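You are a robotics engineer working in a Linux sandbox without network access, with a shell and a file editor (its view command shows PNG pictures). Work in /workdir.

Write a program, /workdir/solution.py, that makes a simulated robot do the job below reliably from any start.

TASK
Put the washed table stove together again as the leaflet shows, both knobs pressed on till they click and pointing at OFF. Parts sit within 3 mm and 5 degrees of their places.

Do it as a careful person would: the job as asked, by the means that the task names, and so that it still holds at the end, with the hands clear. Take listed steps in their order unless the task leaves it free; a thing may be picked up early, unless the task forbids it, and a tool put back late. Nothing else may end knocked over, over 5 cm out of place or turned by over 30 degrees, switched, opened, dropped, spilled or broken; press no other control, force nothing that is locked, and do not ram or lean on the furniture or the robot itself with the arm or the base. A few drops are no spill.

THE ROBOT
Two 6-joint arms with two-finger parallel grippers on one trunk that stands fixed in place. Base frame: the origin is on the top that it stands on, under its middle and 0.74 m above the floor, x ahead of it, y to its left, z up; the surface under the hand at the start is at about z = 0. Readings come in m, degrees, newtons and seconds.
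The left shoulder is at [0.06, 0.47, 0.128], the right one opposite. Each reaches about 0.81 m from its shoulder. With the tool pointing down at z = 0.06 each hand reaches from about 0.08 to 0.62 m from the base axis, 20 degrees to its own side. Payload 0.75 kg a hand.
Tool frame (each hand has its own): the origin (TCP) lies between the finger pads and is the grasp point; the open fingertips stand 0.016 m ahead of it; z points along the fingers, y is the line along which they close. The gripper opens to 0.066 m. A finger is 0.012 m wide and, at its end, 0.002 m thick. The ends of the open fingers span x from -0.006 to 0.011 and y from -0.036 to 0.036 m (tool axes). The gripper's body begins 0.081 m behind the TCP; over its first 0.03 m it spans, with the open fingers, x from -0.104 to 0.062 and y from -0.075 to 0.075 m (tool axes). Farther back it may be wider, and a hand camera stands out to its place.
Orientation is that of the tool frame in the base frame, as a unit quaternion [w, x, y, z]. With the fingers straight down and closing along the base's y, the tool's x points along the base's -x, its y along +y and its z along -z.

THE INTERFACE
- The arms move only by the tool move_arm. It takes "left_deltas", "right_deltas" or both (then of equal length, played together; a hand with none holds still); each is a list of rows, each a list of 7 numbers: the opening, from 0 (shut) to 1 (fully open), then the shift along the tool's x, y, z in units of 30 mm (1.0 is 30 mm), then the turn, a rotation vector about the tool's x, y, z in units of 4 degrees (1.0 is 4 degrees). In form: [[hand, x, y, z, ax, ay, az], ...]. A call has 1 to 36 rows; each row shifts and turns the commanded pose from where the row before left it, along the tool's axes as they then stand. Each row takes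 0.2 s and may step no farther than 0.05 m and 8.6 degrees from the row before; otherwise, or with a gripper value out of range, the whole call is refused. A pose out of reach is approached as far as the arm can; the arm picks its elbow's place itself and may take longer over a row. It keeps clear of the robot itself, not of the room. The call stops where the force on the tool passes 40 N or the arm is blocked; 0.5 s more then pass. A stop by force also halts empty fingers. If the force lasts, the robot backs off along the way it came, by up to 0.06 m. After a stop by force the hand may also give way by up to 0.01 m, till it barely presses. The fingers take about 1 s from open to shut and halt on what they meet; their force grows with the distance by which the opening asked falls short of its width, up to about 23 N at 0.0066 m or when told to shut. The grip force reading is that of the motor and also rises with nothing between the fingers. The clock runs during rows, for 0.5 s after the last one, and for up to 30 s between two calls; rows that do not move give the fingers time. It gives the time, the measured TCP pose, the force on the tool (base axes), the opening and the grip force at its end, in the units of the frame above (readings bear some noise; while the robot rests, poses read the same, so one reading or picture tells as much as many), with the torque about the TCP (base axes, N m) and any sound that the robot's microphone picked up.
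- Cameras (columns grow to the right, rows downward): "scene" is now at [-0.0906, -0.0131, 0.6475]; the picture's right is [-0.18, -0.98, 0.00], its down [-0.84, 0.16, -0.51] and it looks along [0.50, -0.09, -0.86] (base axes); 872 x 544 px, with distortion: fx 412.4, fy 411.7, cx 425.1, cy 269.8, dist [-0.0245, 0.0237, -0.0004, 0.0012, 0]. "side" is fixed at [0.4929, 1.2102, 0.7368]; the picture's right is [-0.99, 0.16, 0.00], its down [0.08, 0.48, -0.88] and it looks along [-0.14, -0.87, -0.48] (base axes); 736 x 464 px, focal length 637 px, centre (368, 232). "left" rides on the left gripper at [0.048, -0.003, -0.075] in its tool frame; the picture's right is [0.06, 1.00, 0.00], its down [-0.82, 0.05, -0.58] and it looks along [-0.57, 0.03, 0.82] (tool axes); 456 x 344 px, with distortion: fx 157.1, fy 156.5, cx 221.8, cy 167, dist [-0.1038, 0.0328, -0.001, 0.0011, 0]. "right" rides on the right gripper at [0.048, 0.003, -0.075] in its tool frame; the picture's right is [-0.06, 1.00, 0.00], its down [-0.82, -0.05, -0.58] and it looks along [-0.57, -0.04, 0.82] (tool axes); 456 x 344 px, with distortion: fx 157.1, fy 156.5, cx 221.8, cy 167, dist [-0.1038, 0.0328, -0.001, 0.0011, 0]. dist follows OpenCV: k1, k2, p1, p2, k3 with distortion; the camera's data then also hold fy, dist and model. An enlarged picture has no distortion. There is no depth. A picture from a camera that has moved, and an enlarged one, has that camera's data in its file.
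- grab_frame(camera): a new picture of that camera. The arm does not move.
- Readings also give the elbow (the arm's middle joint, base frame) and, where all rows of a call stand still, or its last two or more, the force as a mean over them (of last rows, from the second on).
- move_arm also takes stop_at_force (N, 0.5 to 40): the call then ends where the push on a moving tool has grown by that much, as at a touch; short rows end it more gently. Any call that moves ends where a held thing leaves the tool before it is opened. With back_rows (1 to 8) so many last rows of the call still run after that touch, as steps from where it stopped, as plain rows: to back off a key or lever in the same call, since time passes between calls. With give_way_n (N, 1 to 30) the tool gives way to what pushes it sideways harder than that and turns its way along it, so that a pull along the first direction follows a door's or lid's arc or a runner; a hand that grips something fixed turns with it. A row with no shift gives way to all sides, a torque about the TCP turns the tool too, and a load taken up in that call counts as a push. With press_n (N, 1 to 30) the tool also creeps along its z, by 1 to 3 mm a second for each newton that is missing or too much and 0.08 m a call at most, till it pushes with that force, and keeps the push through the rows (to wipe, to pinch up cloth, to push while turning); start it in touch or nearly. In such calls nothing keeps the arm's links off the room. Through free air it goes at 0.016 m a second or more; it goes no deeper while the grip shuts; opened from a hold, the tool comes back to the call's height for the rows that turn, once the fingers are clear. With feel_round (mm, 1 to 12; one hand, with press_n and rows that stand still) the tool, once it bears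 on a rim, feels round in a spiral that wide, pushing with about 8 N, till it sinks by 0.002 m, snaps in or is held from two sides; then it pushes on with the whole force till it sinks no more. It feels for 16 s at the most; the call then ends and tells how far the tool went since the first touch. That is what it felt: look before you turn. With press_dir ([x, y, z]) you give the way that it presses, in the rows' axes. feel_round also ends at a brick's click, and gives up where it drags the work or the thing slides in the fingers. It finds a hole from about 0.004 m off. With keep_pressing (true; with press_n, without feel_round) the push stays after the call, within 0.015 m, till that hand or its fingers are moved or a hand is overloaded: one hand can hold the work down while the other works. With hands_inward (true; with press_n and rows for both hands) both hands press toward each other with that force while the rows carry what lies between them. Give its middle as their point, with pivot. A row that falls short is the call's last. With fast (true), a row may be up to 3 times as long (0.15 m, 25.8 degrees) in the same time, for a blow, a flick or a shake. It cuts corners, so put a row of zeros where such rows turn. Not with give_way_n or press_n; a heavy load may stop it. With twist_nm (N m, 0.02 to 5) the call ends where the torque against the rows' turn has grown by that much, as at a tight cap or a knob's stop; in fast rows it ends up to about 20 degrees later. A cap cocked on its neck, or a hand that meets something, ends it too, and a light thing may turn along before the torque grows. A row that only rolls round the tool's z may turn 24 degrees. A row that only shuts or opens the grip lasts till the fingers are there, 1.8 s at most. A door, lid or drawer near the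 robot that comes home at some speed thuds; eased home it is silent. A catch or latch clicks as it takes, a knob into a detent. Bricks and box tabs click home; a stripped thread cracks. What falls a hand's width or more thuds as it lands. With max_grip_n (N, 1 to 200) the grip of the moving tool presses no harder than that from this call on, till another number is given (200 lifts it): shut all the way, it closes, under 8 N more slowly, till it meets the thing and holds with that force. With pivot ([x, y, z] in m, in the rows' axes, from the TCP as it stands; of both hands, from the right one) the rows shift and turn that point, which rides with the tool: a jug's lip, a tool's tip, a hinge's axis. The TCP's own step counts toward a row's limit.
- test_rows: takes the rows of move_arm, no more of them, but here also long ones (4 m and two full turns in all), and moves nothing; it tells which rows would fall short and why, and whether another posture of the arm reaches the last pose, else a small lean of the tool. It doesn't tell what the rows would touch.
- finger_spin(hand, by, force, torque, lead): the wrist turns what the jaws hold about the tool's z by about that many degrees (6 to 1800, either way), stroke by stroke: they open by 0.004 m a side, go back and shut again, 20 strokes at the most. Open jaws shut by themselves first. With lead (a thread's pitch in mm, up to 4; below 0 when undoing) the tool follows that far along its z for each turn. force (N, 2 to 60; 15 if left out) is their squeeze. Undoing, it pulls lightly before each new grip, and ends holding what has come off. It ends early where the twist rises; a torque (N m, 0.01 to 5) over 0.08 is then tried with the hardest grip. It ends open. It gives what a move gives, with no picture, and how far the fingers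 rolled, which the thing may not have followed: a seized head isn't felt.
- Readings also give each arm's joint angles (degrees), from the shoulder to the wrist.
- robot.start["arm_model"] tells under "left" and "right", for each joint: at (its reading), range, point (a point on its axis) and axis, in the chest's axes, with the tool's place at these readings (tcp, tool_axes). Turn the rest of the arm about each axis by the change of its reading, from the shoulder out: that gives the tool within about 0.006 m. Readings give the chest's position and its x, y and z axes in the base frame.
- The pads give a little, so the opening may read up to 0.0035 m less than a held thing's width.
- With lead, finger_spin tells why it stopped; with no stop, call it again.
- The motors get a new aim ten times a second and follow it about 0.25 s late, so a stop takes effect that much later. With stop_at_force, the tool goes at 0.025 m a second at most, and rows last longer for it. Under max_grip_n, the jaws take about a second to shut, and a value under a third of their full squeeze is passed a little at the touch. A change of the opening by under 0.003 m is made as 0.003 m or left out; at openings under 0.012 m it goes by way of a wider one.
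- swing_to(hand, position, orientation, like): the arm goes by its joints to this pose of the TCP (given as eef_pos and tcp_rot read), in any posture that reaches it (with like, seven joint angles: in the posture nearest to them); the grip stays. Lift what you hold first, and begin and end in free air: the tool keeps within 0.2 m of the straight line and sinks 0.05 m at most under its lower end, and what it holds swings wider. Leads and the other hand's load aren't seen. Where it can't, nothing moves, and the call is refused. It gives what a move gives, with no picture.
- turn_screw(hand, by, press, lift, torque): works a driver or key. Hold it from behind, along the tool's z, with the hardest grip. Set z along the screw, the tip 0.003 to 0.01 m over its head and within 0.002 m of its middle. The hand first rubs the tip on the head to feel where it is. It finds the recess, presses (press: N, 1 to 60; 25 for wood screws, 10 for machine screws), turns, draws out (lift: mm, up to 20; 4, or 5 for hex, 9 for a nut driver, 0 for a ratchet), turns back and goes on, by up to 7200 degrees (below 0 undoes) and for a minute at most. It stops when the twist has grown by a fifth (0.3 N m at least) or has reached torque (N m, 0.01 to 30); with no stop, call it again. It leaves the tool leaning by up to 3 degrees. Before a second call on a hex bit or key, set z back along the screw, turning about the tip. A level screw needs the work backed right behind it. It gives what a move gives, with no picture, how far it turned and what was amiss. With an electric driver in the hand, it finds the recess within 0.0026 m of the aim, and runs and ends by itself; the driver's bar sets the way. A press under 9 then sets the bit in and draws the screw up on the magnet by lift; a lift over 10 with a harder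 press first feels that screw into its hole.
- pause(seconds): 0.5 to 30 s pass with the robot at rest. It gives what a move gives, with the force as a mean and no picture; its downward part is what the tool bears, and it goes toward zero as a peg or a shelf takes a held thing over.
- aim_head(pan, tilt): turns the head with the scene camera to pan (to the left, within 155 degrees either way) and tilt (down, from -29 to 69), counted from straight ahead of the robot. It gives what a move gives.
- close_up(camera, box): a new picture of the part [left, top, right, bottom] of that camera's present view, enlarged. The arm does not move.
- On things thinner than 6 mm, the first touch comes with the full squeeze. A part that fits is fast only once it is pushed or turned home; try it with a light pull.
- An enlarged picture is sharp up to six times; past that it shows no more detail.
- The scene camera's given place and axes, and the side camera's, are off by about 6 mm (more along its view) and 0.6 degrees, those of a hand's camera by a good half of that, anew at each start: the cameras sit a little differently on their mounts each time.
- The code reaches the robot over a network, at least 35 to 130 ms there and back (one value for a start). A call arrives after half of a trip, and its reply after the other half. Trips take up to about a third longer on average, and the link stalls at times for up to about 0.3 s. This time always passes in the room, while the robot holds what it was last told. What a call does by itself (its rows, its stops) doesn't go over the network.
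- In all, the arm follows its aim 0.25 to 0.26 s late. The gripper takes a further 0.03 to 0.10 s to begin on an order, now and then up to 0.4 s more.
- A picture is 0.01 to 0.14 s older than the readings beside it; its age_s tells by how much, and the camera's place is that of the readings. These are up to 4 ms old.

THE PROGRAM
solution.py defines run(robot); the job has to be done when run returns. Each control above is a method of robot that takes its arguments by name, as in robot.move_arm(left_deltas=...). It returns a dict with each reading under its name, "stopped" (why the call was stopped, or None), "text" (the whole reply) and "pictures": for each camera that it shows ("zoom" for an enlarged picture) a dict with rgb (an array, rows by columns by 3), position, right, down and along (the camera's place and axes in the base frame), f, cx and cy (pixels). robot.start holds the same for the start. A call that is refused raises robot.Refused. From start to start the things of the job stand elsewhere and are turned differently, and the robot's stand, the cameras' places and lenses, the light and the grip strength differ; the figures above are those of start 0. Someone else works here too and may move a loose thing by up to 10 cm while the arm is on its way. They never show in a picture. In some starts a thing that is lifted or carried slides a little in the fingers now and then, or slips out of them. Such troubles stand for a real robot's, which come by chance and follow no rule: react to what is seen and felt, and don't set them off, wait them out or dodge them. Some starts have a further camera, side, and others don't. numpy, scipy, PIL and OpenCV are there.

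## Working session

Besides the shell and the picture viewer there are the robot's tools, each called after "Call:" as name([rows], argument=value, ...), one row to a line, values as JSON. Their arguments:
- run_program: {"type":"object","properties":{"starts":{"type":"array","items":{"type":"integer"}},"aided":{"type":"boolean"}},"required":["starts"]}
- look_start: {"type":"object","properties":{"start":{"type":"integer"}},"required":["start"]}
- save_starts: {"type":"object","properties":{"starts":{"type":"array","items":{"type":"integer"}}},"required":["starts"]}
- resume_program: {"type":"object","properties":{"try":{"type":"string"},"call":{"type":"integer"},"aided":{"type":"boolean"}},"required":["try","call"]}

Start 0 reads:
time: 0.0
left_eef_pos: [0.3005, 0.4699, 0.3251]
left_tcp_rot: [-0.006, 0.0, 1.0, 0.001]
left_ft_force: [0.4, 1.0, 0.6]
left_torque: [0.06, -0.01, 0.01]
left_grip_width: 0.066
left_gripper_force: 0.1
left_joint angles: [0.2, -19.1, 0.0, 90.9, -0.1, 108.9, 0.1]
left_elbow: [0.018, 0.47, 0.431]
right_eef_pos: [0.2983, -0.3617, 0.3387]
right_tcp_rot: [-0.005, -0.001, 1.0, -0.002]
right_ft_force: [0.3, 0.1, 0.6]
right_torque: [0.0, 0.02, 0.0]
right_grip_width: 0.066
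right_gripper_force: 0.1
right_joint angles: [24.5, -14.5, 0.0, 84.0, -0.1, 111.2, 24.4]
right_elbow: [0.045, -0.4771, 0.4331]
chest position: [-0.0002, 0.0, 0.1279]
chest axes: [[1.0, 0.0004, 0.0], [-0.0004, 1.0, 0.0], [0.0, 0.0, 1.0]]
head pan, tilt: [-10.6, 59.2]
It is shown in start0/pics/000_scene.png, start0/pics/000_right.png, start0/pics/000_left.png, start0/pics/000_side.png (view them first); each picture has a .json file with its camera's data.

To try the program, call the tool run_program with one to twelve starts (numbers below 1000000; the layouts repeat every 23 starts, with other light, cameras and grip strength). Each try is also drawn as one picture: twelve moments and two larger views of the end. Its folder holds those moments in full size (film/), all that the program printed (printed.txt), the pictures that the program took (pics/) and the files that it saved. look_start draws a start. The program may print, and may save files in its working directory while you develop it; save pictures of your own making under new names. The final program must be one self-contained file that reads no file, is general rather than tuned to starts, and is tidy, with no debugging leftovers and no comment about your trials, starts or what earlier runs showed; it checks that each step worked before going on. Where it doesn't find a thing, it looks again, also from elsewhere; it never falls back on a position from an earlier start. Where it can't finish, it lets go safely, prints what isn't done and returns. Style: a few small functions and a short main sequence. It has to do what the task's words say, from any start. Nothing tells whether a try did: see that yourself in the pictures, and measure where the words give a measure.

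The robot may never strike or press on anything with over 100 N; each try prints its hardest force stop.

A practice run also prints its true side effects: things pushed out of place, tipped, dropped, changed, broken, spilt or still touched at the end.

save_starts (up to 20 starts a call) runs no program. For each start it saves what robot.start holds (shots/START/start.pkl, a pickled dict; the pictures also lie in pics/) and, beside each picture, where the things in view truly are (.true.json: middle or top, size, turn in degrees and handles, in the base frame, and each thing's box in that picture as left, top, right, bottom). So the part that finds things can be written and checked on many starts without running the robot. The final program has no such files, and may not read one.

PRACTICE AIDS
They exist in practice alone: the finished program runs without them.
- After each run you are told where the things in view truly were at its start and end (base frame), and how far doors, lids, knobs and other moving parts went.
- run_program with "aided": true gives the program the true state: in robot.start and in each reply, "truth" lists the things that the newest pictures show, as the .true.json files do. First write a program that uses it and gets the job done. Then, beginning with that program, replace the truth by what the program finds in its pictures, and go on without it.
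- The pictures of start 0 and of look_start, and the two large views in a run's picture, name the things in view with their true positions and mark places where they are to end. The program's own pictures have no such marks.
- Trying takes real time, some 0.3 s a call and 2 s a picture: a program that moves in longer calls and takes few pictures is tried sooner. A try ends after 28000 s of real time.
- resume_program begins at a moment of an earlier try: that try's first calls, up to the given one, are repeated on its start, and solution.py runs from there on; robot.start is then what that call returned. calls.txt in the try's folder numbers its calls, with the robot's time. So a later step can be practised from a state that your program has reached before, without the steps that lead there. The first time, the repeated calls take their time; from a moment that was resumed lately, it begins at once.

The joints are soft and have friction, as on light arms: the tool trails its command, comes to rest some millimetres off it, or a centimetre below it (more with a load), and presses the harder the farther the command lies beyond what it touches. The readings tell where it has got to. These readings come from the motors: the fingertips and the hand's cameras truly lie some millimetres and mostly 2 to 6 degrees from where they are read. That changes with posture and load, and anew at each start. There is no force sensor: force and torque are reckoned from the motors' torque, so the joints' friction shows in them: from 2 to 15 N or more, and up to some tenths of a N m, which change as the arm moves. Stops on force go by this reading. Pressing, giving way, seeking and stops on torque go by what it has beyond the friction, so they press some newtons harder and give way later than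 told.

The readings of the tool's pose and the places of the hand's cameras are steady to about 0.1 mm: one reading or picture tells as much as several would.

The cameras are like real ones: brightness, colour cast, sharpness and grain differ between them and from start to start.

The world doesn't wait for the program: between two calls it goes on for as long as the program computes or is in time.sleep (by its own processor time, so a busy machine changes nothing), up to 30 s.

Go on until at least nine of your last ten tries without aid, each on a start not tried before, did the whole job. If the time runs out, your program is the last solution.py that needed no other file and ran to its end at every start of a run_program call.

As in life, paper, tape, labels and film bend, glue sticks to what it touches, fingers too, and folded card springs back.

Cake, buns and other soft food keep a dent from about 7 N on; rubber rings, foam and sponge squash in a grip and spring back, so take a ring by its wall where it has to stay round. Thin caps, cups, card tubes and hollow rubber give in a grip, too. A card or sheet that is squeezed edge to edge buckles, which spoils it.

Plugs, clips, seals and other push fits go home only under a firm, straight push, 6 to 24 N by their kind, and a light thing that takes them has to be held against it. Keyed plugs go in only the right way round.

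```bash
cd /workdir; ls -laR . | head -50; for f in start0/pics/*.json; do echo $f; cat $f; echo; done; nproc; free -g; python3 -V
```

```text
.:
total 16
drwxr-xr-x  4 agent agent 4096 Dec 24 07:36 .
drwxr-xr-x 22 root  root  4096 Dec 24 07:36 ..
drwxr-xr-x  2 agent agent 4096 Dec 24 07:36 pics
drwxr-xr-x  3 agent agent 4096 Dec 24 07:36 start0

./pics:
total 8
drwxr-xr-x 2 agent agent 4096 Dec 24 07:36 .
drwxr-xr-x 4 agent agent 4096 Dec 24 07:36 ..

./start0:
total 12
drwxr-xr-x 3 agent agent 4096 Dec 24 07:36 .
drwxr-xr-x 4 agent agent 4096 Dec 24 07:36 ..
drwxr-xr-x 2 agent agent 4096 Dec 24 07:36 pics

./start0/pics:
total 1648
drwxr-xr-x 2 agent agent   4096 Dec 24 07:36 .
drwxr-xr-x 3 agent agent   4096 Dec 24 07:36 ..
-rw-r--r-- 1 agent agent    274 Jan  1  1970 000_left.json
-rw-r--r-- 1 agent agent 229686 Jan  1  1970 000_left.png
-rw-r--r-- 1 agent agent    279 Jan  1  1970 000_right.json
-rw-r--r-- 1 agent agent 209524 Jan  1  1970 000_right.png
-rw-r--r-- 1 agent agent    280 Jan  1  1970 000_scene.json
-rw-r--r-- 1 agent agent 679869 Jan  1  1970 000_scene.png
-rw-r--r-- 1 agent agent    196 Jan  1  1970 000_side.json
-rw-r--r-- 1 agent agent 533643 Jan  1  1970 000_side.png
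start0/pics/000_left.json
{"position": [0.252, 0.4668, 0.4003], "right": [-0.0594, 0.9982, 0.0022], "down": [0.8245, 0.0478, 0.5638], "along": [0.5628, 0.0353, -0.8259], "f": 157.1, "cx": 221.8, "cy": 167.0, "fy": 156.5, "dist": [-0.1038, 0.0328, -0.001, 0.0011, 0], "model": "radial", "age_s": 0.03}
start0/pics/000_right.json
{"position": [0.2515, -0.3582, 0.4135], "right": [0.0584, 0.9983, -0.0077], "down": [0.8234, -0.0438, 0.5658], "along": [0.5644, -0.0394, -0.8245], "f": 157.1, "cx": 221.8, "cy": 167.0, "fy": 156.5, "dist": [-0.1038, 0.0328, -0.001, 0.0011, 0], "model": "radial", "age_s": 0.039}
start0/pics/000_scene.json
{"position": [-0.0906, -0.0131, 0.6475], "right": [-0.1841, -0.9829, 0.0], "down": [-0.8439, 0.1581, -0.5126], "along": [0.5039, -0.0944, -0.8586], "f": 412.4, "cx": 425.1, "cy": 269.8, "fy": 411.7, "dist": [-0.0245, 0.0237, -0.0004, 0.0012, 0], "model": "radial", "age_s": 0.045}
start0/pics/000_side.json
{"position": [0.4929, 1.2102, 0.7368], "right": [-0.9876, 0.1569, 0.0], "down": [0.0755, 0.4751, -0.8767], "along": [-0.1375, -0.8658, -0.481], "f": 637.4, "cx": 368.0, "cy": 232.0, "age_s": 0.02}
2
               total        used        free      shared  buff/cache   available
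Mem:               3           0           3           0           0           3
Swap:              0           0           0
Python 3.13.15
```

View /workdir/start0/pics/000_scene.png

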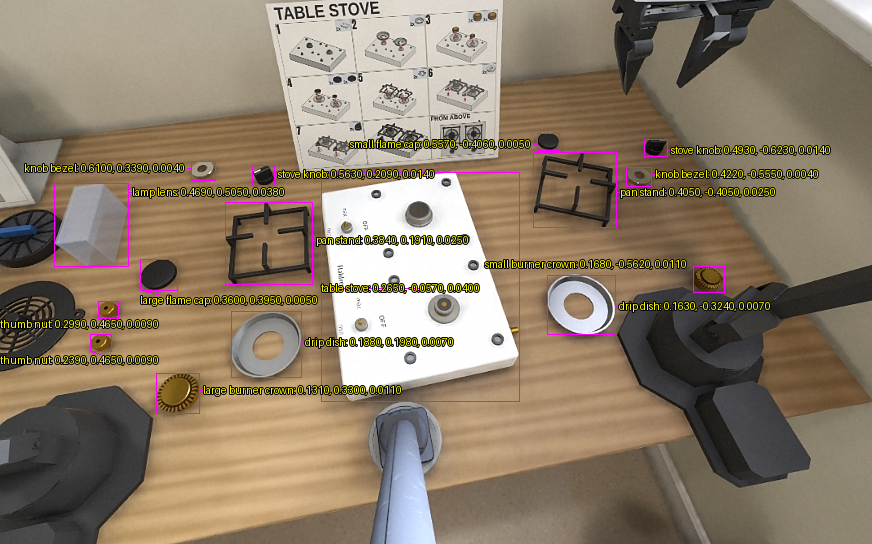

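View /workdir/start0/pics/000_right.png

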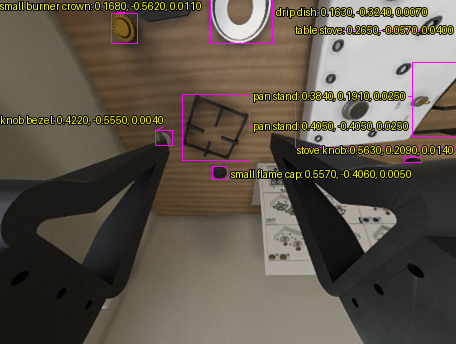

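View /workdir/start0/pics/000_left.png

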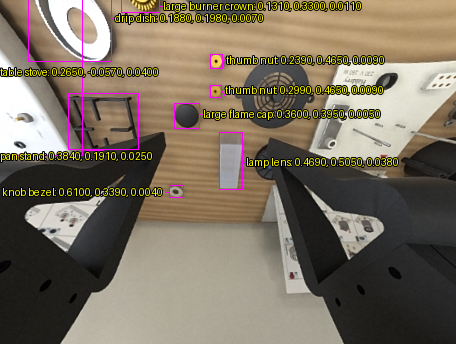

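View /workdir/start0/pics/000_side.png

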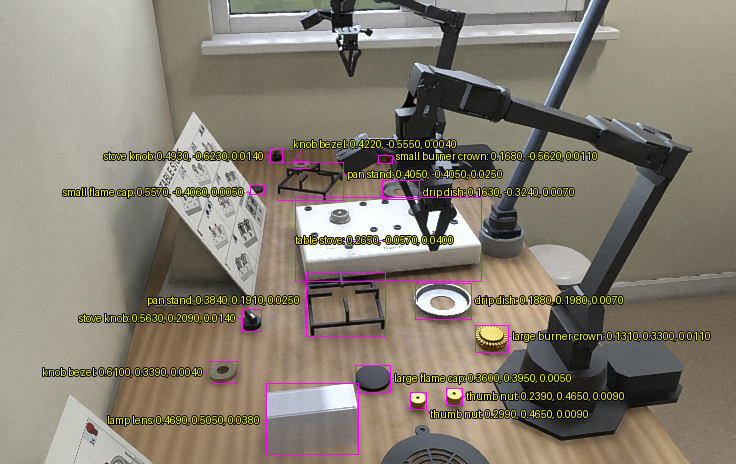

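Call:
save_starts(starts=[0,1,2,3,4,5,6,7,8,9,10,11,12,13,14,15,16,17,18,19])

```text
shots/0: start.pkl, pics/000_scene.true.json, pics/000_right.true.json, pics/000_left.true.json, pics/000_side.true.json
shots/1: start.pkl, pics/000_scene.true.json, pics/000_right.true.json, pics/000_left.true.json, pics/000_side.true.json
shots/2: start.pkl, pics/000_scene.true.json, pics/000_right.true.json, pics/000_left.true.json, pics/000_side.true.json
shots/3: start.pkl, pics/000_scene.true.json, pics/000_right.true.json, pics/000_left.true.json, pics/000_side.true.json
shots/4: start.pkl, pics/000_scene.true.json, pics/000_right.true.json, pics/000_left.true.json, pics/000_side.true.json
shots/5: start.pkl, pics/000_scene.true.json, pics/000_right.true.json, pics/000_left.true.json, pics/000_side.true.json
shots/6: start.pkl, pics/000_scene.true.json, pics/000_right.true.json, pics/000_left.true.json, pics/000_side.true.json
shots/7: start.pkl, pics/000_scene.true.json, pics/000_right.true.json, pics/000_left.true.json, pics/000_side.true.json
shots/8: start.pkl, pics/000_scene.true.json, pics/000_right.true.json, pics/000_left.true.json, pics/000_side.true.json
shots/9: start.pkl, pics/000_scene.true.json, pics/000_right.true.json, pics/000_left.true.json, pics/000_side.true.json
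shots/10: start.pkl, pics/000_scene.true.json, pics/000_right.true.json, pics/000_left.true.json, pics/000_side.true.json
shots/11: start.pkl, pics/000_scene.true.json, pics/000_right.true.json, pics/000_left.true.json, pics/000_side.true.json
shots/12: start.pkl, pics/000_scene.true.json, pics/000_right.true.json, pics/000_left.true.json, pics/000_side.true.json
shots/13: start.pkl, pics/000_scene.true.json, pics/000_right.true.json, pics/000_left.true.json, pics/000_side.true.json
shots/14: start.pkl, pics/000_scene.true.json, pics/000_right.true.json, pics/000_left.true.json, pics/000_side.true.json
shots/15: start.pkl, pics/000_scene.true.json, pics/000_right.true.json, pics/000_left.true.json, pics/000_side.true.json
shots/16: start.pkl, pics/000_scene.true.json, pics/000_right.true.json, pics/000_left.true.json, pics/000_side.true.json
shots/17: start.pkl, pics/000_scene.true.json, pics/000_right.true.json, pics/000_left.true.json, pics/000_side.true.json
shots/18: start.pkl, pics/000_scene.true.json, pics/000_right.true.json, pics/000_left.true.json, pics/000_side.true.json
shots/19: start.pkl, pics/000_scene.true.json, pics/000_right.true.json, pics/000_left.true.json, pics/000_side.true.json
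```

```bash
cd /workdir; cat > solution.py <<'E'
import numpy as np, pickle
from PIL import Image
def run(robot):
    print({k:v for k,v in robot.start.items() if k!='pictures'})
    print([m for m in dir(robot)])
    for i,b in enumerate([[260,0,510,170],[270,10,390,90],[380,0,500,80],[280,65,400,145],[390,55,510,135],[290,110,410,180],[400,105,510,175],[320,170,520,400]]):
        r=robot.close_up(camera='scene',box=b)
        z=r['pictures']['zoom']
        print(z['rgb'].shape,{k:v for k,v in z.items() if k!='rgb'})
        Image.fromarray(z['rgb']).save(f'z{i}.png')
    print(r['text'])
    r=robot.aim_head(pan=0,tilt=45)
    print(r['text'], r.keys())
E
```

```text
(no output)
```

Call:
run_program(starts=[0], aided=true)

```text
start 0: the program ran to its end; ended at 4 s after 9 calls; force stops 0; side effects: none; picture: runs/002_start0/film.png
truly, at the start (base frame, m): table stove middle [0.265, -0.057, 0.04], turned -178.0 degrees; drip dish middle [0.188, 0.198, 0.007], turned 62.0 degrees; large burner crown middle [0.131, 0.33, 0.011], turned 66.0 degrees; large flame cap middle [0.36, 0.395, 0.005], turned 48.0 degrees; pan stand middle [0.384, 0.191, 0.025], turned 179.0 degrees; knob bezel middle [0.61, 0.339, 0.004], turned 116.0 degrees; drip dish middle [0.163, -0.324, 0.007], turned 29.0 degrees; small burner crown middle [0.168, -0.562, 0.011], turned -59.0 degrees; small flame cap middle [0.557, -0.406, 0.005], turned 155.0 degrees; pan stand middle [0.405, -0.405, 0.025], turned -116.0 degrees; knob bezel middle [0.422, -0.555, 0.004], turned 28.0 degrees; stove knob middle [0.563, 0.209, 0.014], turned 26.0 degrees; stove knob middle [0.493, -0.623, 0.014], turned 168.0 degrees; thumb nut middle [0.299, 0.465, 0.009],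 turned -90.0 degrees; thumb nut middle [0.239, 0.465, 0.009], turned -90.0 degrees; lamp lens middle [0.469, 0.505, 0.038], turned -90.0 degrees
truly, at the end (base frame, m): table stove middle [0.265, -0.057, 0.04], turned -178.0 degrees; drip dish middle [0.188, 0.198, 0.007], turned 62.0 degrees; large burner crown middle [0.131, 0.33, 0.011], turned 66.0 degrees; large flame cap middle [0.36, 0.395, 0.005], turned 48.0 degrees; pan stand middle [0.384, 0.191, 0.025], turned 179.0 degrees; knob bezel middle [0.61, 0.339, 0.004], turned 116.0 degrees; drip dish middle [0.163, -0.324, 0.007], turned 29.0 degrees; small burner crown middle [0.168, -0.562, 0.011], turned -59.0 degrees; small flame cap middle [0.557, -0.406, 0.005], turned 155.0 degrees; pan stand middle [0.405, -0.405, 0.025], turned -116.0 degrees; knob bezel middle [0.422, -0.555, 0.004], turned 28.0 degrees; stove knob middle [0.563, 0.209, 0.014], turned 26.0 degrees; stove knob middle [0.493, -0.623, 0.014], turned 168.0 degrees; thumb nut middle [0.299, 0.465, 0.009], turned -90.0 degrees; thumb nut middle [0.239, 0.465, 0.009], turned -90.0 degrees; lamp lens middle [0.469, 0.505, 0.038], turned -90.0 degrees
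, 'f': 2775.3, 'cx': 336.7, 'cy': 1828.9, 'age_s': 0.022}
(545, 872, 3) {'position': array([-0.0906, -0.013 ,  0.6475]), 'right': array([-0.1845, -0.9828,  0.    ]), 'down': array([-0.8439,  0.1584, -0.5126]), 'along': array([ 0.5038, -0.0946, -0.8586]), 'f': 2772.4, 'cx': 1012.0, 'cy': 1387.2, 'age_s': 0.034}
(545, 872, 3) {'position': array([-0.0906, -0.013 ,  0.6475]), 'right': array([-0.1845, -0.9828,  0.    ]), 'down': array([-0.8439,  0.1584, -0.5126]), 'along': array([ 0.5038, -0.0946, -0.8586]), 'f': 2778.1, 'cx': 268.5, 'cy': 1456.2, 'age_s': 0.042}
(545, 872, 3) {'position': array([-0.0906, -0.013 ,  0.6475]), 'right': array([-0.1845, -0.9828,  0.    ]), 'down': array([-0.8439,  0.1584, -0.5126]), 'along': array([ 0.5038, -0.0946, -0.8586]), 'f': 2977.3, 'cx': 981.3, 'cy': 1178.4, 'age_s': 0.044}
(545, 872, 3) {'position': array([-0.0906, -0.013 ,  0.6475]), 'right': array([-0.1845, -0.9828,  0.    ]), 'down': array([-0.8439,  0.1584, -0.5126]), 'along': array([ 0.5038, -0.0946, -0.8586]), 'f': 3187.8, 'cx': 204.5, 'cy': 1279.8, 'age_s': 0.023}
(545, 872, 3) {'position': array([-0.0906, -0.013 ,  0.6475]), 'right': array([-0.1845, -0.9828,  0.    ]), 'down': array([-0.8439,  0.1584, -0.5126]), 'along': array([ 0.5038, -0.0946, -0.8586]), 'f': 971.9, 'cx': 448.3, 'cy': 236.1, 'age_s': 0.018}
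2.36 times; it has an f, cx and cy of its own
time: 4.4
left_eef_pos: [0.3007, 0.4698, 0.3251]
left_tcp_rot: [-0.006, 0.0, 1.0, 0.001]
left_ft_force: [-2.0, -0.6, -1.6]
left_torque: [0.06, -0.17, 0.03]
left_grip_width: 0.066
left_gripper_force: 0.1
left_joint angles: [0.2, -19.1, 0.0, 90.9, -0.1, 108.9, 0.1]
left_elbow: [0.018, 0.47, 0.431]
right_eef_pos: [0.2983, -0.3618, 0.3389]
right_tcp_rot: [-0.005, -0.001, 1.0, -0.002]
right_ft_force: [-1.8, -1.1, -3.4]
right_torque: [0.0, -0.13, -0.05]
right_grip_width: 0.066
right_gripper_force: 0.1
right_joint angles: [24.5, -14.4, 0.0, 83.9, -0.1, 111.2, 24.4]
right_elbow: [0.044, -0.477, 0.4331]
chest position: [-0.0002, 0.0, 0.1279]
chest axes: [[1.0, 0.0, 0.0], [0.0, 1.0, 0.0], [0.0, 0.0, 1.0]]
head pan, tilt: [-0.1, 45.1] dict_keys(['stopped', 'text', 'time', 'left_eef_pos', 'left_tcp_rot', 'left_ft_force', 'left_torque', 'left_grip_width', 'left_gripper_force', 'left_joint angles', 'left_elbow', 'right_eef_pos', 'right_tcp_rot', 'right_ft_force', 'right_torque', 'right_grip_width', 'right_gripper_force', 'right_joint angles', 'right_elbow', 'chest position', 'chest axes', 'head pan, tilt', 'truth', 'pictures'])
```

```bash
cd /workdir; ls -R runs | head -60; cat runs/002_start0/printed.txt | head -c 9000; cat shots/0/pics/000_scene.true.json
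```

```text
runs:
002_start0

runs/002_start0:
calls.txt
film
film.png
pics
printed.txt
solution.py
z0.png
z1.png
z2.png
z3.png
z4.png
z5.png
z6.png
z7.png

runs/002_start0/film:
00_0s.png
01_0s.png
02_0s.png
03_0s.png
04_0s.png
05_0s.png
06_4s.png
07_4s.png
08_4s.png
09_4s.png
10_4s.png
11_4s.png

runs/002_start0/pics:
000_left.json
000_left.png
000_right.json
000_right.png
000_scene.json
000_scene.png
000_side.json
000_side.png
001_zoom.json
001_zoom.png
002_zoom.json
002_zoom.png
003_zoom.json
003_zoom.png
004_zoom.json
004_zoom.png
005_zoom.json
005_zoom.png
006_zoom.json
006_zoom.png
007_zoom.json
007_zoom.png
008_zoom.json
008_zoom.png
{'stopped': None, 'text': 'time: 0.0\nleft_eef_pos: [0.3005, 0.4699, 0.3251]\nleft_tcp_rot: [-0.006, 0.0, 1.0, 0.001]\nleft_ft_force: [0.4, 1.0, 0.6]\nleft_torque: [0.06, -0.01, 0.01]\nleft_grip_width: 0.066\nleft_gripper_force: 0.1\nleft_joint angles: [0.2, -19.1, 0.0, 90.9, -0.1, 108.9, 0.1]\nleft_elbow: [0.018, 0.47, 0.431]\nright_eef_pos: [0.2983, -0.3617, 0.3387]\nright_tcp_rot: [-0.005, -0.001, 1.0, -0.002]\nright_ft_force: [0.3, 0.1, 0.6]\nright_torque: [0.0, 0.02, 0.0]\nright_grip_width: 0.066\nright_gripper_force: 0.1\nright_joint angles: [24.5, -14.5, 0.0, 84.0, -0.1, 111.2, 24.4]\nright_elbow: [0.045, -0.4771, 0.4331]\nchest position: [-0.0002, 0.0, 0.1279]\nchest axes: [[1.0, 0.0004, 0.0], [-0.0004, 1.0, 0.0], [0.0, 0.0, 1.0]]\nhead pan, tilt: [-10.6, 59.2]', 'time': 0.0, 'left_eef_pos': [0.3005, 0.4699, 0.3251], 'left_tcp_rot': [-0.006, 0.0, 1.0, 0.001], 'left_ft_force': [0.4, 1.0, 0.6], 'left_torque': [0.06, -0.01, 0.01], 'left_grip_width': 0.066, 'left_gripper_force': 0.1, 'left_joint angles': [0.2, -19.1, 0.0, 90.9, -0.1, 108.9, 0.1], 'left_elbow': [0.018, 0.47, 0.431], 'right_eef_pos': [0.2983, -0.3617, 0.3387], 'right_tcp_rot':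 [-0.005, -0.001, 1.0, -0.002], 'right_ft_force': [0.3, 0.1, 0.6], 'right_torque': [0.0, 0.02, 0.0], 'right_grip_width': 0.066, 'right_gripper_force': 0.1, 'right_joint angles': [24.5, -14.5, 0.0, 84.0, -0.1, 111.2, 24.4], 'right_elbow': [0.045, -0.4771, 0.4331], 'chest position': [-0.0002, 0.0, 0.1279], 'chest axes': [[1.0, 0.0004, 0.0], [-0.0004, 1.0, 0.0], [0.0, 0.0, 1.0]], 'head pan, tilt': [-10.6, 59.2], 'truth': [{'name': 'table stove', 'centre': [0.265, -0.057, 0.04], 'size': [0.38, 0.278, 0.08], 'yaw': -178.0, 'tilt': 0, 'foot_top_z': [0.0, 0.08]}, {'name': 'drip dish', 'centre': [0.188, 0.198, 0.007], 'size': [0.112, 0.112, 0.014], 'yaw': 62.0, 'tilt': 0, 'foot_top_z': [0.0, 0.014]}, {'name': 'large burner crown', 'centre': [0.131, 0.33, 0.011], 'size': [0.056, 0.056, 0.022], 'yaw': 66.0, 'tilt': 0, 'foot_top_z': [0.0, 0.022]}, {'name': 'large flame cap', 'centre': [0.36, 0.395, 0.005], 'size': [0.06, 0.06, 0.01], 'yaw': 48.0, 'tilt': 0, 'foot_top_z': [0.0, 0.01]}, {'name': 'pan stand', 'centre': [0.384, 0.191, 0.025], 'size': [0.14, 0.14, 0.049], 'yaw': 179.0, 'tilt': 0, 'foot_top_z': [0.0, 0.049]}, {'name': 'knob bezel', 'centre': [0.61, 0.339, 0.004], 'size': [0.046, 0.046, 0.009], 'yaw': 116.0, 'tilt': 0, 'foot_top_z': [0.0, 0.009]}, {'name': 'drip dish', 'centre': [0.163, -0.324, 0.007], 'size': [0.112, 0.112, 0.014], 'yaw': 29.0, 'tilt': 0, 'foot_top_z': [0.0, 0.014]}, {'name': 'small burner crown', 'centre': [0.168, -0.562, 0.011], 'size': [0.042, 0.042, 0.022], 'yaw': -59.0, 'tilt': 0, 'foot_top_z': [0.0, 0.022]}, {'name': 'small flame cap', 'centre': [0.557, -0.406, 0.005], 'size': [0.046, 0.046, 0.01], 'yaw': 155.0, 'tilt': 0, 'foot_top_z': [0.0, 0.01]}, {'name': 'pan stand', 'centre': [0.405, -0.405, 0.025], 'size': [0.14, 0.14, 0.049], 'yaw': -116.0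, 'tilt': 0, 'foot_top_z': [0.0, 0.049]}, {'name': 'knob bezel', 'centre': [0.422, -0.555, 0.004], 'size': [0.046, 0.046, 0.009], 'yaw': 28.0, 'tilt': 0, 'foot_top_z': [0.0, 0.009]}, {'name': 'stove knob', 'centre': [0.563, 0.209, 0.014], 'size': [0.036, 0.035, 0.028], 'yaw': 26.0, 'tilt': 0, 'foot_top_z': [0.0, 0.028]}, {'name': 'stove knob', 'centre': [0.493, -0.623, 0.014], 'size': [0.036, 0.035, 0.028], 'yaw': 168.0, 'tilt': 0, 'foot_top_z': [0.0, 0.028]}, {'name': 'thumb nut', 'centre': [0.299, 0.465, 0.009], 'size': [0.025, 0.025, 0.017], 'yaw': -90.0, 'tilt': 0, 'foot_top_z': [0.0, 0.017]}, {'name': 'thumb nut', 'centre': [0.239, 0.465, 0.009], 'size': [0.025, 0.025, 0.017], 'yaw': -90.0, 'tilt': 0, 'foot_top_z': [0.0, 0.017]}, {'name': 'lamp lens', 'centre': [0.469, 0.505, 0.038], 'size': [0.05, 0.13, 0.076], 'yaw': -90.0, 'tilt': 0, 'foot_top_z': [0.0, 0.076]}], 'arm_model': {'left': {'at': [0.2, -19.1, 0.0, 90.91, -0.12, 108.91, 0.07], 'range': [[-175.0, 175.0], [-104.0, 70.0], [0.0, 0.0], [2.0, 178.0], [-175.0, 175.0], [-105.0, 126.0], [-175.0, 175.0]], 'point': [[0.06, 0.47, -0.048], [0.06, 0.47, 0.0], [0.06, 0.47, 0.0], [0.0181, 0.4701, 0.303], [0.2081, 0.4695, 0.3655], [0.3031, 0.4692, 0.3967], [0.3018, 0.4694, 0.292]], 'axis': [[0.0, 0.0, -1.0], [0.0035, 1.0, 0.0], [0.0, 0.0, 0.0], [0.0035, 1.0, 0.0], [-0.95, 0.0033, -0.3123], [0.0028, 1.0, 0.002], [0.0125, -0.002, 0.9999]], 'slides': [False, False, False, False, False, False, False], 'tcp': [0.3007, 0.4696, 0.197], 'tool_axes': [[-0.9999, 0.0007, 0.0117], [0.0007, 1.0, 0.002], [-0.0117, 0.002, -0.9999]]}, 'right': {'at': [24.49, -14.45, 0.0, 83.97, -0.07, 111.18, 24.36], 'range': [[-175.0, 175.0], [-104.0, 70.0], [0.0, 0.0], [2.0, 178.0], [-175.0, 175.0], [-105.0, 126.0], [-175.0, 175.0]], 'point': [[0.06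, -0.47, -0.048], [0.06, -0.47, 0.0], [0.06, -0.47, 0.0], [0.0444, -0.4771, 0.3054], [0.2148, -0.3995, 0.3754], [0.3001, -0.3606, 0.4104], [0.299, -0.3613, 0.3056]], 'axis': [[0.0, 0.0, 1.0], [-0.4146, 0.91, 0.0], [0.0, 0.0, 0.0], [-0.4146, 0.91, 0.0], [0.8525, 0.3884, 0.3499], [-0.4142, 0.9102, -0.0012], [-0.0105, -0.0061, -0.9999]], 'slides': [False, False, False, False, False, False, False], 'tcp': [0.2981, -0.3618, 0.2107], 'tool_axes': [[-1.0, -0.001, 0.0097], [-0.0011, 1.0, -0.0061], [-0.0097, -0.0061, -0.9999]]}}}
['Refused', '__class__', '__delattr__', '__dict__', '__dir__', '__doc__', '__eq__', '__firstlineno__', '__format__', '__ge__', '__getattr__', '__getattribute__', '__getstate__', '__gt__', '__hash__', '__init__', '__init_subclass__', '__le__', '__lt__', '__module__', '__ne__', '__new__', '__reduce__', '__reduce_ex__', '__repr__', '__setattr__', '__sizeof__', '__static_attributes__', '__str__', '__subclasshook__', '__weakref__', '_answer', '_n', 'start']
(545, 872, 3) {'position': array([-0.0906, -0.013 ,  0.6475]), 'right': array([-0.1845, -0.9828,  0.    ]), 'down': array([-0.8439,  0.1584, -0.5126]), 'along': array([ 0.5038, -0.0946, -0.8586]), 'f': 1307.6, 'cx': 564.9, 'cy': 862.2, 'age_s': 0.021}
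(545, 872, 3) {'position': array([-0.0906, -0.013 ,  0.6475]), 'right': array([-0.1845, -0.9828,  0.    ]), 'down': array([-0.8439,  0.1584, -0.5126]), 'along': array([ 0.5038, -0.0946, -0.8586]), 'f': 2769.6, 'cx': 1079.6, 'cy': 1758.6, 'age_s': 0.013}
(545, 872, 3) {'position': array([-0.0906, -0.013 ,  0.6475]), 'right': array([-0.1845, -0.9828,  0.    ]), 'down': array([-0.8439,  0.1584, -0.5126]), 'along': array([ 0.5038, -0.0946, -0.8586]), 'f': 2775.3, 'cx': 336.7, 'cy': 1828.9, 'age_s': 0.022}
(545, 872, 3) {'position': array([-0.0906, -0.013 ,  0.6475]), 'right': array([-0.1845, -0.9828,  0.    ]), 'down': array([-0.8439,  0.1584, -0.5126]), 'along': array([ 0.5038, -0.0946, -0.8586]), 'f': 2772.4, 'cx': 1012.0, 'cy': 1387.2, 'age_s': 0.034}
(545, 872, 3) {'position': array([-0.0906, -0.013 ,  0.6475]), 'right': array([-0.1845, -0.9828,  0.    ]), 'down': array([-0.8439,  0.1584, -0.5126]), 'along': array([ 0.5038, -0.0946, -0.8586]), 'f': 2778.1, 'cx': 268.5, 'cy': 1456.2, 'age_s': 0.042}
(545, 872, 3) {'position': array([-0.0906, -0.013 ,  0.6475]), 'right': array([-0.1845, -0.9828,  0.    ]), 'down': array([-0.8439,  0.1584, -0.5126]), 'along': array([ 0.5038, -0.0946, -0.8586]), 'f': 2977.3, 'cx': 981.3, 'cy': 1178.4, 'age_s': 0.044}
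(545, 872, 3) {'position': array([-0.0906, -0.013 ,  0.6475]), 'right': array([-0.1845, -0.9828,  0.    ]), 'down': array([-0.8439,  0.1584, -0.5126]), 'along': array([ 0.5038, -0.0946, -0.8586]), 'f': 3187.8, 'cx': 204.5, 'cy': 1279.8, 'age_s': 0.023}
(545, 872, 3) {'position': array([-0.0906, -0.013 ,  0.6475]), 'right': array([-0.1845, -0.9828,  0.    ]), 'down': array([-0.8439,  0.1584, -0.5126]), 'along': array([ 0.5038, -0.0946, -0.8586]), 'f': 971.9, 'cx': 448.3, 'cy': 236.1, 'age_s': 0.018}
2.36 times; it has an f, cx and cy of its own
time: 4.4
left_eef_pos: [0.3007, 0.4698, 0.3251]
left_tcp_rot: [-0.006, 0.0, 1.0, 0.001]
left_ft_force: [-2.0, -0.6, -1.6]
left_torque: [0.06, -0.17, 0.03]
left_grip_width: 0.066
left_gripper_force: 0.1
left_joint angles: [0.2, -19.1, 0.0, 90.9, -0.1, 108.9, 0.1]
left_elbow: [0.018, 0.47, 0.431]
right_eef_pos: [0.2983, -0.3618, 0.3389]
right_tcp_rot: [-0.005, -0.001, 1.0, -0.002]
right_ft_force: [-1.8, -1.1, -3.4]
right_torque: [0.0, -0.13, -0.05]
right_grip_width: 0.066
right_gripper_force: 0.1
right_joint angles: [24.5, -14.4, 0.0, 83.9, -0.1, 111.2, 24.4]
right_elbow: [0.044, -0.477, 0.4331]
chest position: [-0.0002, 0.0, 0.1279]
chest axes: [[1.0, 0.0, 0.0], [0.0, 1.0, 0.0], [0.0, 0.0, 1.0]]
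head pan, tilt: [-0.1, 45.1] dict_keys(['stopped', 'text', 'time', 'left_eef_pos', 'left_tcp_rot', 'left_ft_force', 'left_torque', 'left_grip_width', 'left_gripper_force', 'left_joint angles', 'left_elbow', 'right_eef_pos', 'right_tcp_rot', 'right_ft_force', 'right_torque', 'right_grip_width', 'right_gripper_force', 'right_joint angles', 'right_elbow', 'chest position', 'chest axes', 'head pan, tilt', 'truth', 'pictures'])
{"time_s": 0.0, "things": [{"name": "table stove", "centre": [0.265, -0.057, 0.04], "size": [0.38, 0.278, 0.08], "yaw": -178.0, "tilt": 0, "foot_top_z": [0.0, 0.08], "box": [321, 172, 519, 401]}, {"name": "drip dish", "centre": [0.188, 0.198, 0.007], "size": [0.112, 0.112, 0.014], "yaw": 62.0, "tilt": 0, "foot_top_z": [0.0, 0.014], "box": [231, 311, 301, 377]}, {"name": "large burner crown", "centre": [0.131, 0.33, 0.011], "size": [0.056, 0.056, 0.022], "yaw": 66.0, "tilt": 0, "foot_top_z": [0.0, 0.022], "box": [156, 373, 199, 413]}, {"name": "large flame cap", "centre": [0.36, 0.395, 0.005], "size": [0.06, 0.06, 0.01], "yaw": 48.0, "tilt": 0, "foot_top_z": [0.0, 0.01], "box": [140, 259, 177, 290]}, {"name": "pan stand", "centre": [0.384, 0.191, 0.025], "size": [0.14, 0.14, 0.049], "yaw": 179.0, "tilt": 0, "foot_top_z": [0.0, 0.049], "box": [225, 202, 312, 284]}, {"name": "knob bezel", "centre": [0.61, 0.339, 0.004], "size": [0.046, 0.046, 0.009], "yaw": 116.0, "tilt": 0, "foot_top_z": [0.0, 0.009], "box": [191, 161, 215, 180]}, {"name": "drip dish", "centre": [0.163, -0.324, 0.007], "size": [0.112, 0.112, 0.014], "yaw": 29.0, "tilt": 0, "foot_top_z": [0.0, 0.014], "box": [547, 275, 615, 334]}, {"name": "small burner crown", "centre": [0.168, -0.562, 0.011], "size": [0.042, 0.042, 0.022], "yaw": -59.0, "tilt": 0, "foot_top_z": [0.0, 0.022], "box": [693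, 266, 724, 292]}, {"name": "small flame cap", "centre": [0.557, -0.406, 0.005], "size": [0.046, 0.046, 0.01], "yaw": 155.0, "tilt": 0, "foot_top_z": [0.0, 0.01], "box": [537, 133, 559, 150]}, {"name": "pan stand", "centre": [0.405, -0.405, 0.025], "size": [0.14, 0.14, 0.049], "yaw": -116.0, "tilt": 0, "foot_top_z": [0.0, 0.049], "box": [533, 152, 616, 227]}, {"name": "knob bezel", "centre": [0.422, -0.555, 0.004], "size": [0.046, 0.046, 0.009], "yaw": 28.0, "tilt": 0, "foot_top_z": [0.0, 0.009], "box": [626, 167, 651, 186]}, {"name": "stove knob", "centre": [0.563, 0.209, 0.014], "size": [0.036, 0.035, 0.028], "yaw": 26.0, "tilt": 0, "foot_top_z": [0.0, 0.028], "box": [252, 165, 274, 185]}, {"name": "stove knob", "centre": [0.493, -0.623, 0.014], "size": [0.036, 0.035, 0.028], "yaw": 168.0, "tilt": 0, "foot_top_z": [0.0, 0.028], "box": [644, 139, 667, 156]}, {"name": "thumb nut", "centre": [0.299, 0.465, 0.009], "size": [0.025, 0.025, 0.017], "yaw": -90.0, "tilt": 0, "foot_top_z": [0.0, 0.017], "box": [98, 301, 118, 318]}, {"name": "thumb nut", "centre": [0.239, 0.465, 0.009], "size": [0.025, 0.025, 0.017], "yaw": -90.0, "tilt": 0, "foot_top_z": [0.0, 0.017], "box": [90, 334, 111, 351]}, {"name": "lamp lens", "centre": [0.469, 0.505, 0.038], "size": [0.05, 0.13, 0.076], "yaw": -90.0, "tilt": 0, "foot_top_z": [0.0, 0.076], "box": [54, 183, 128, 266]}]}
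```

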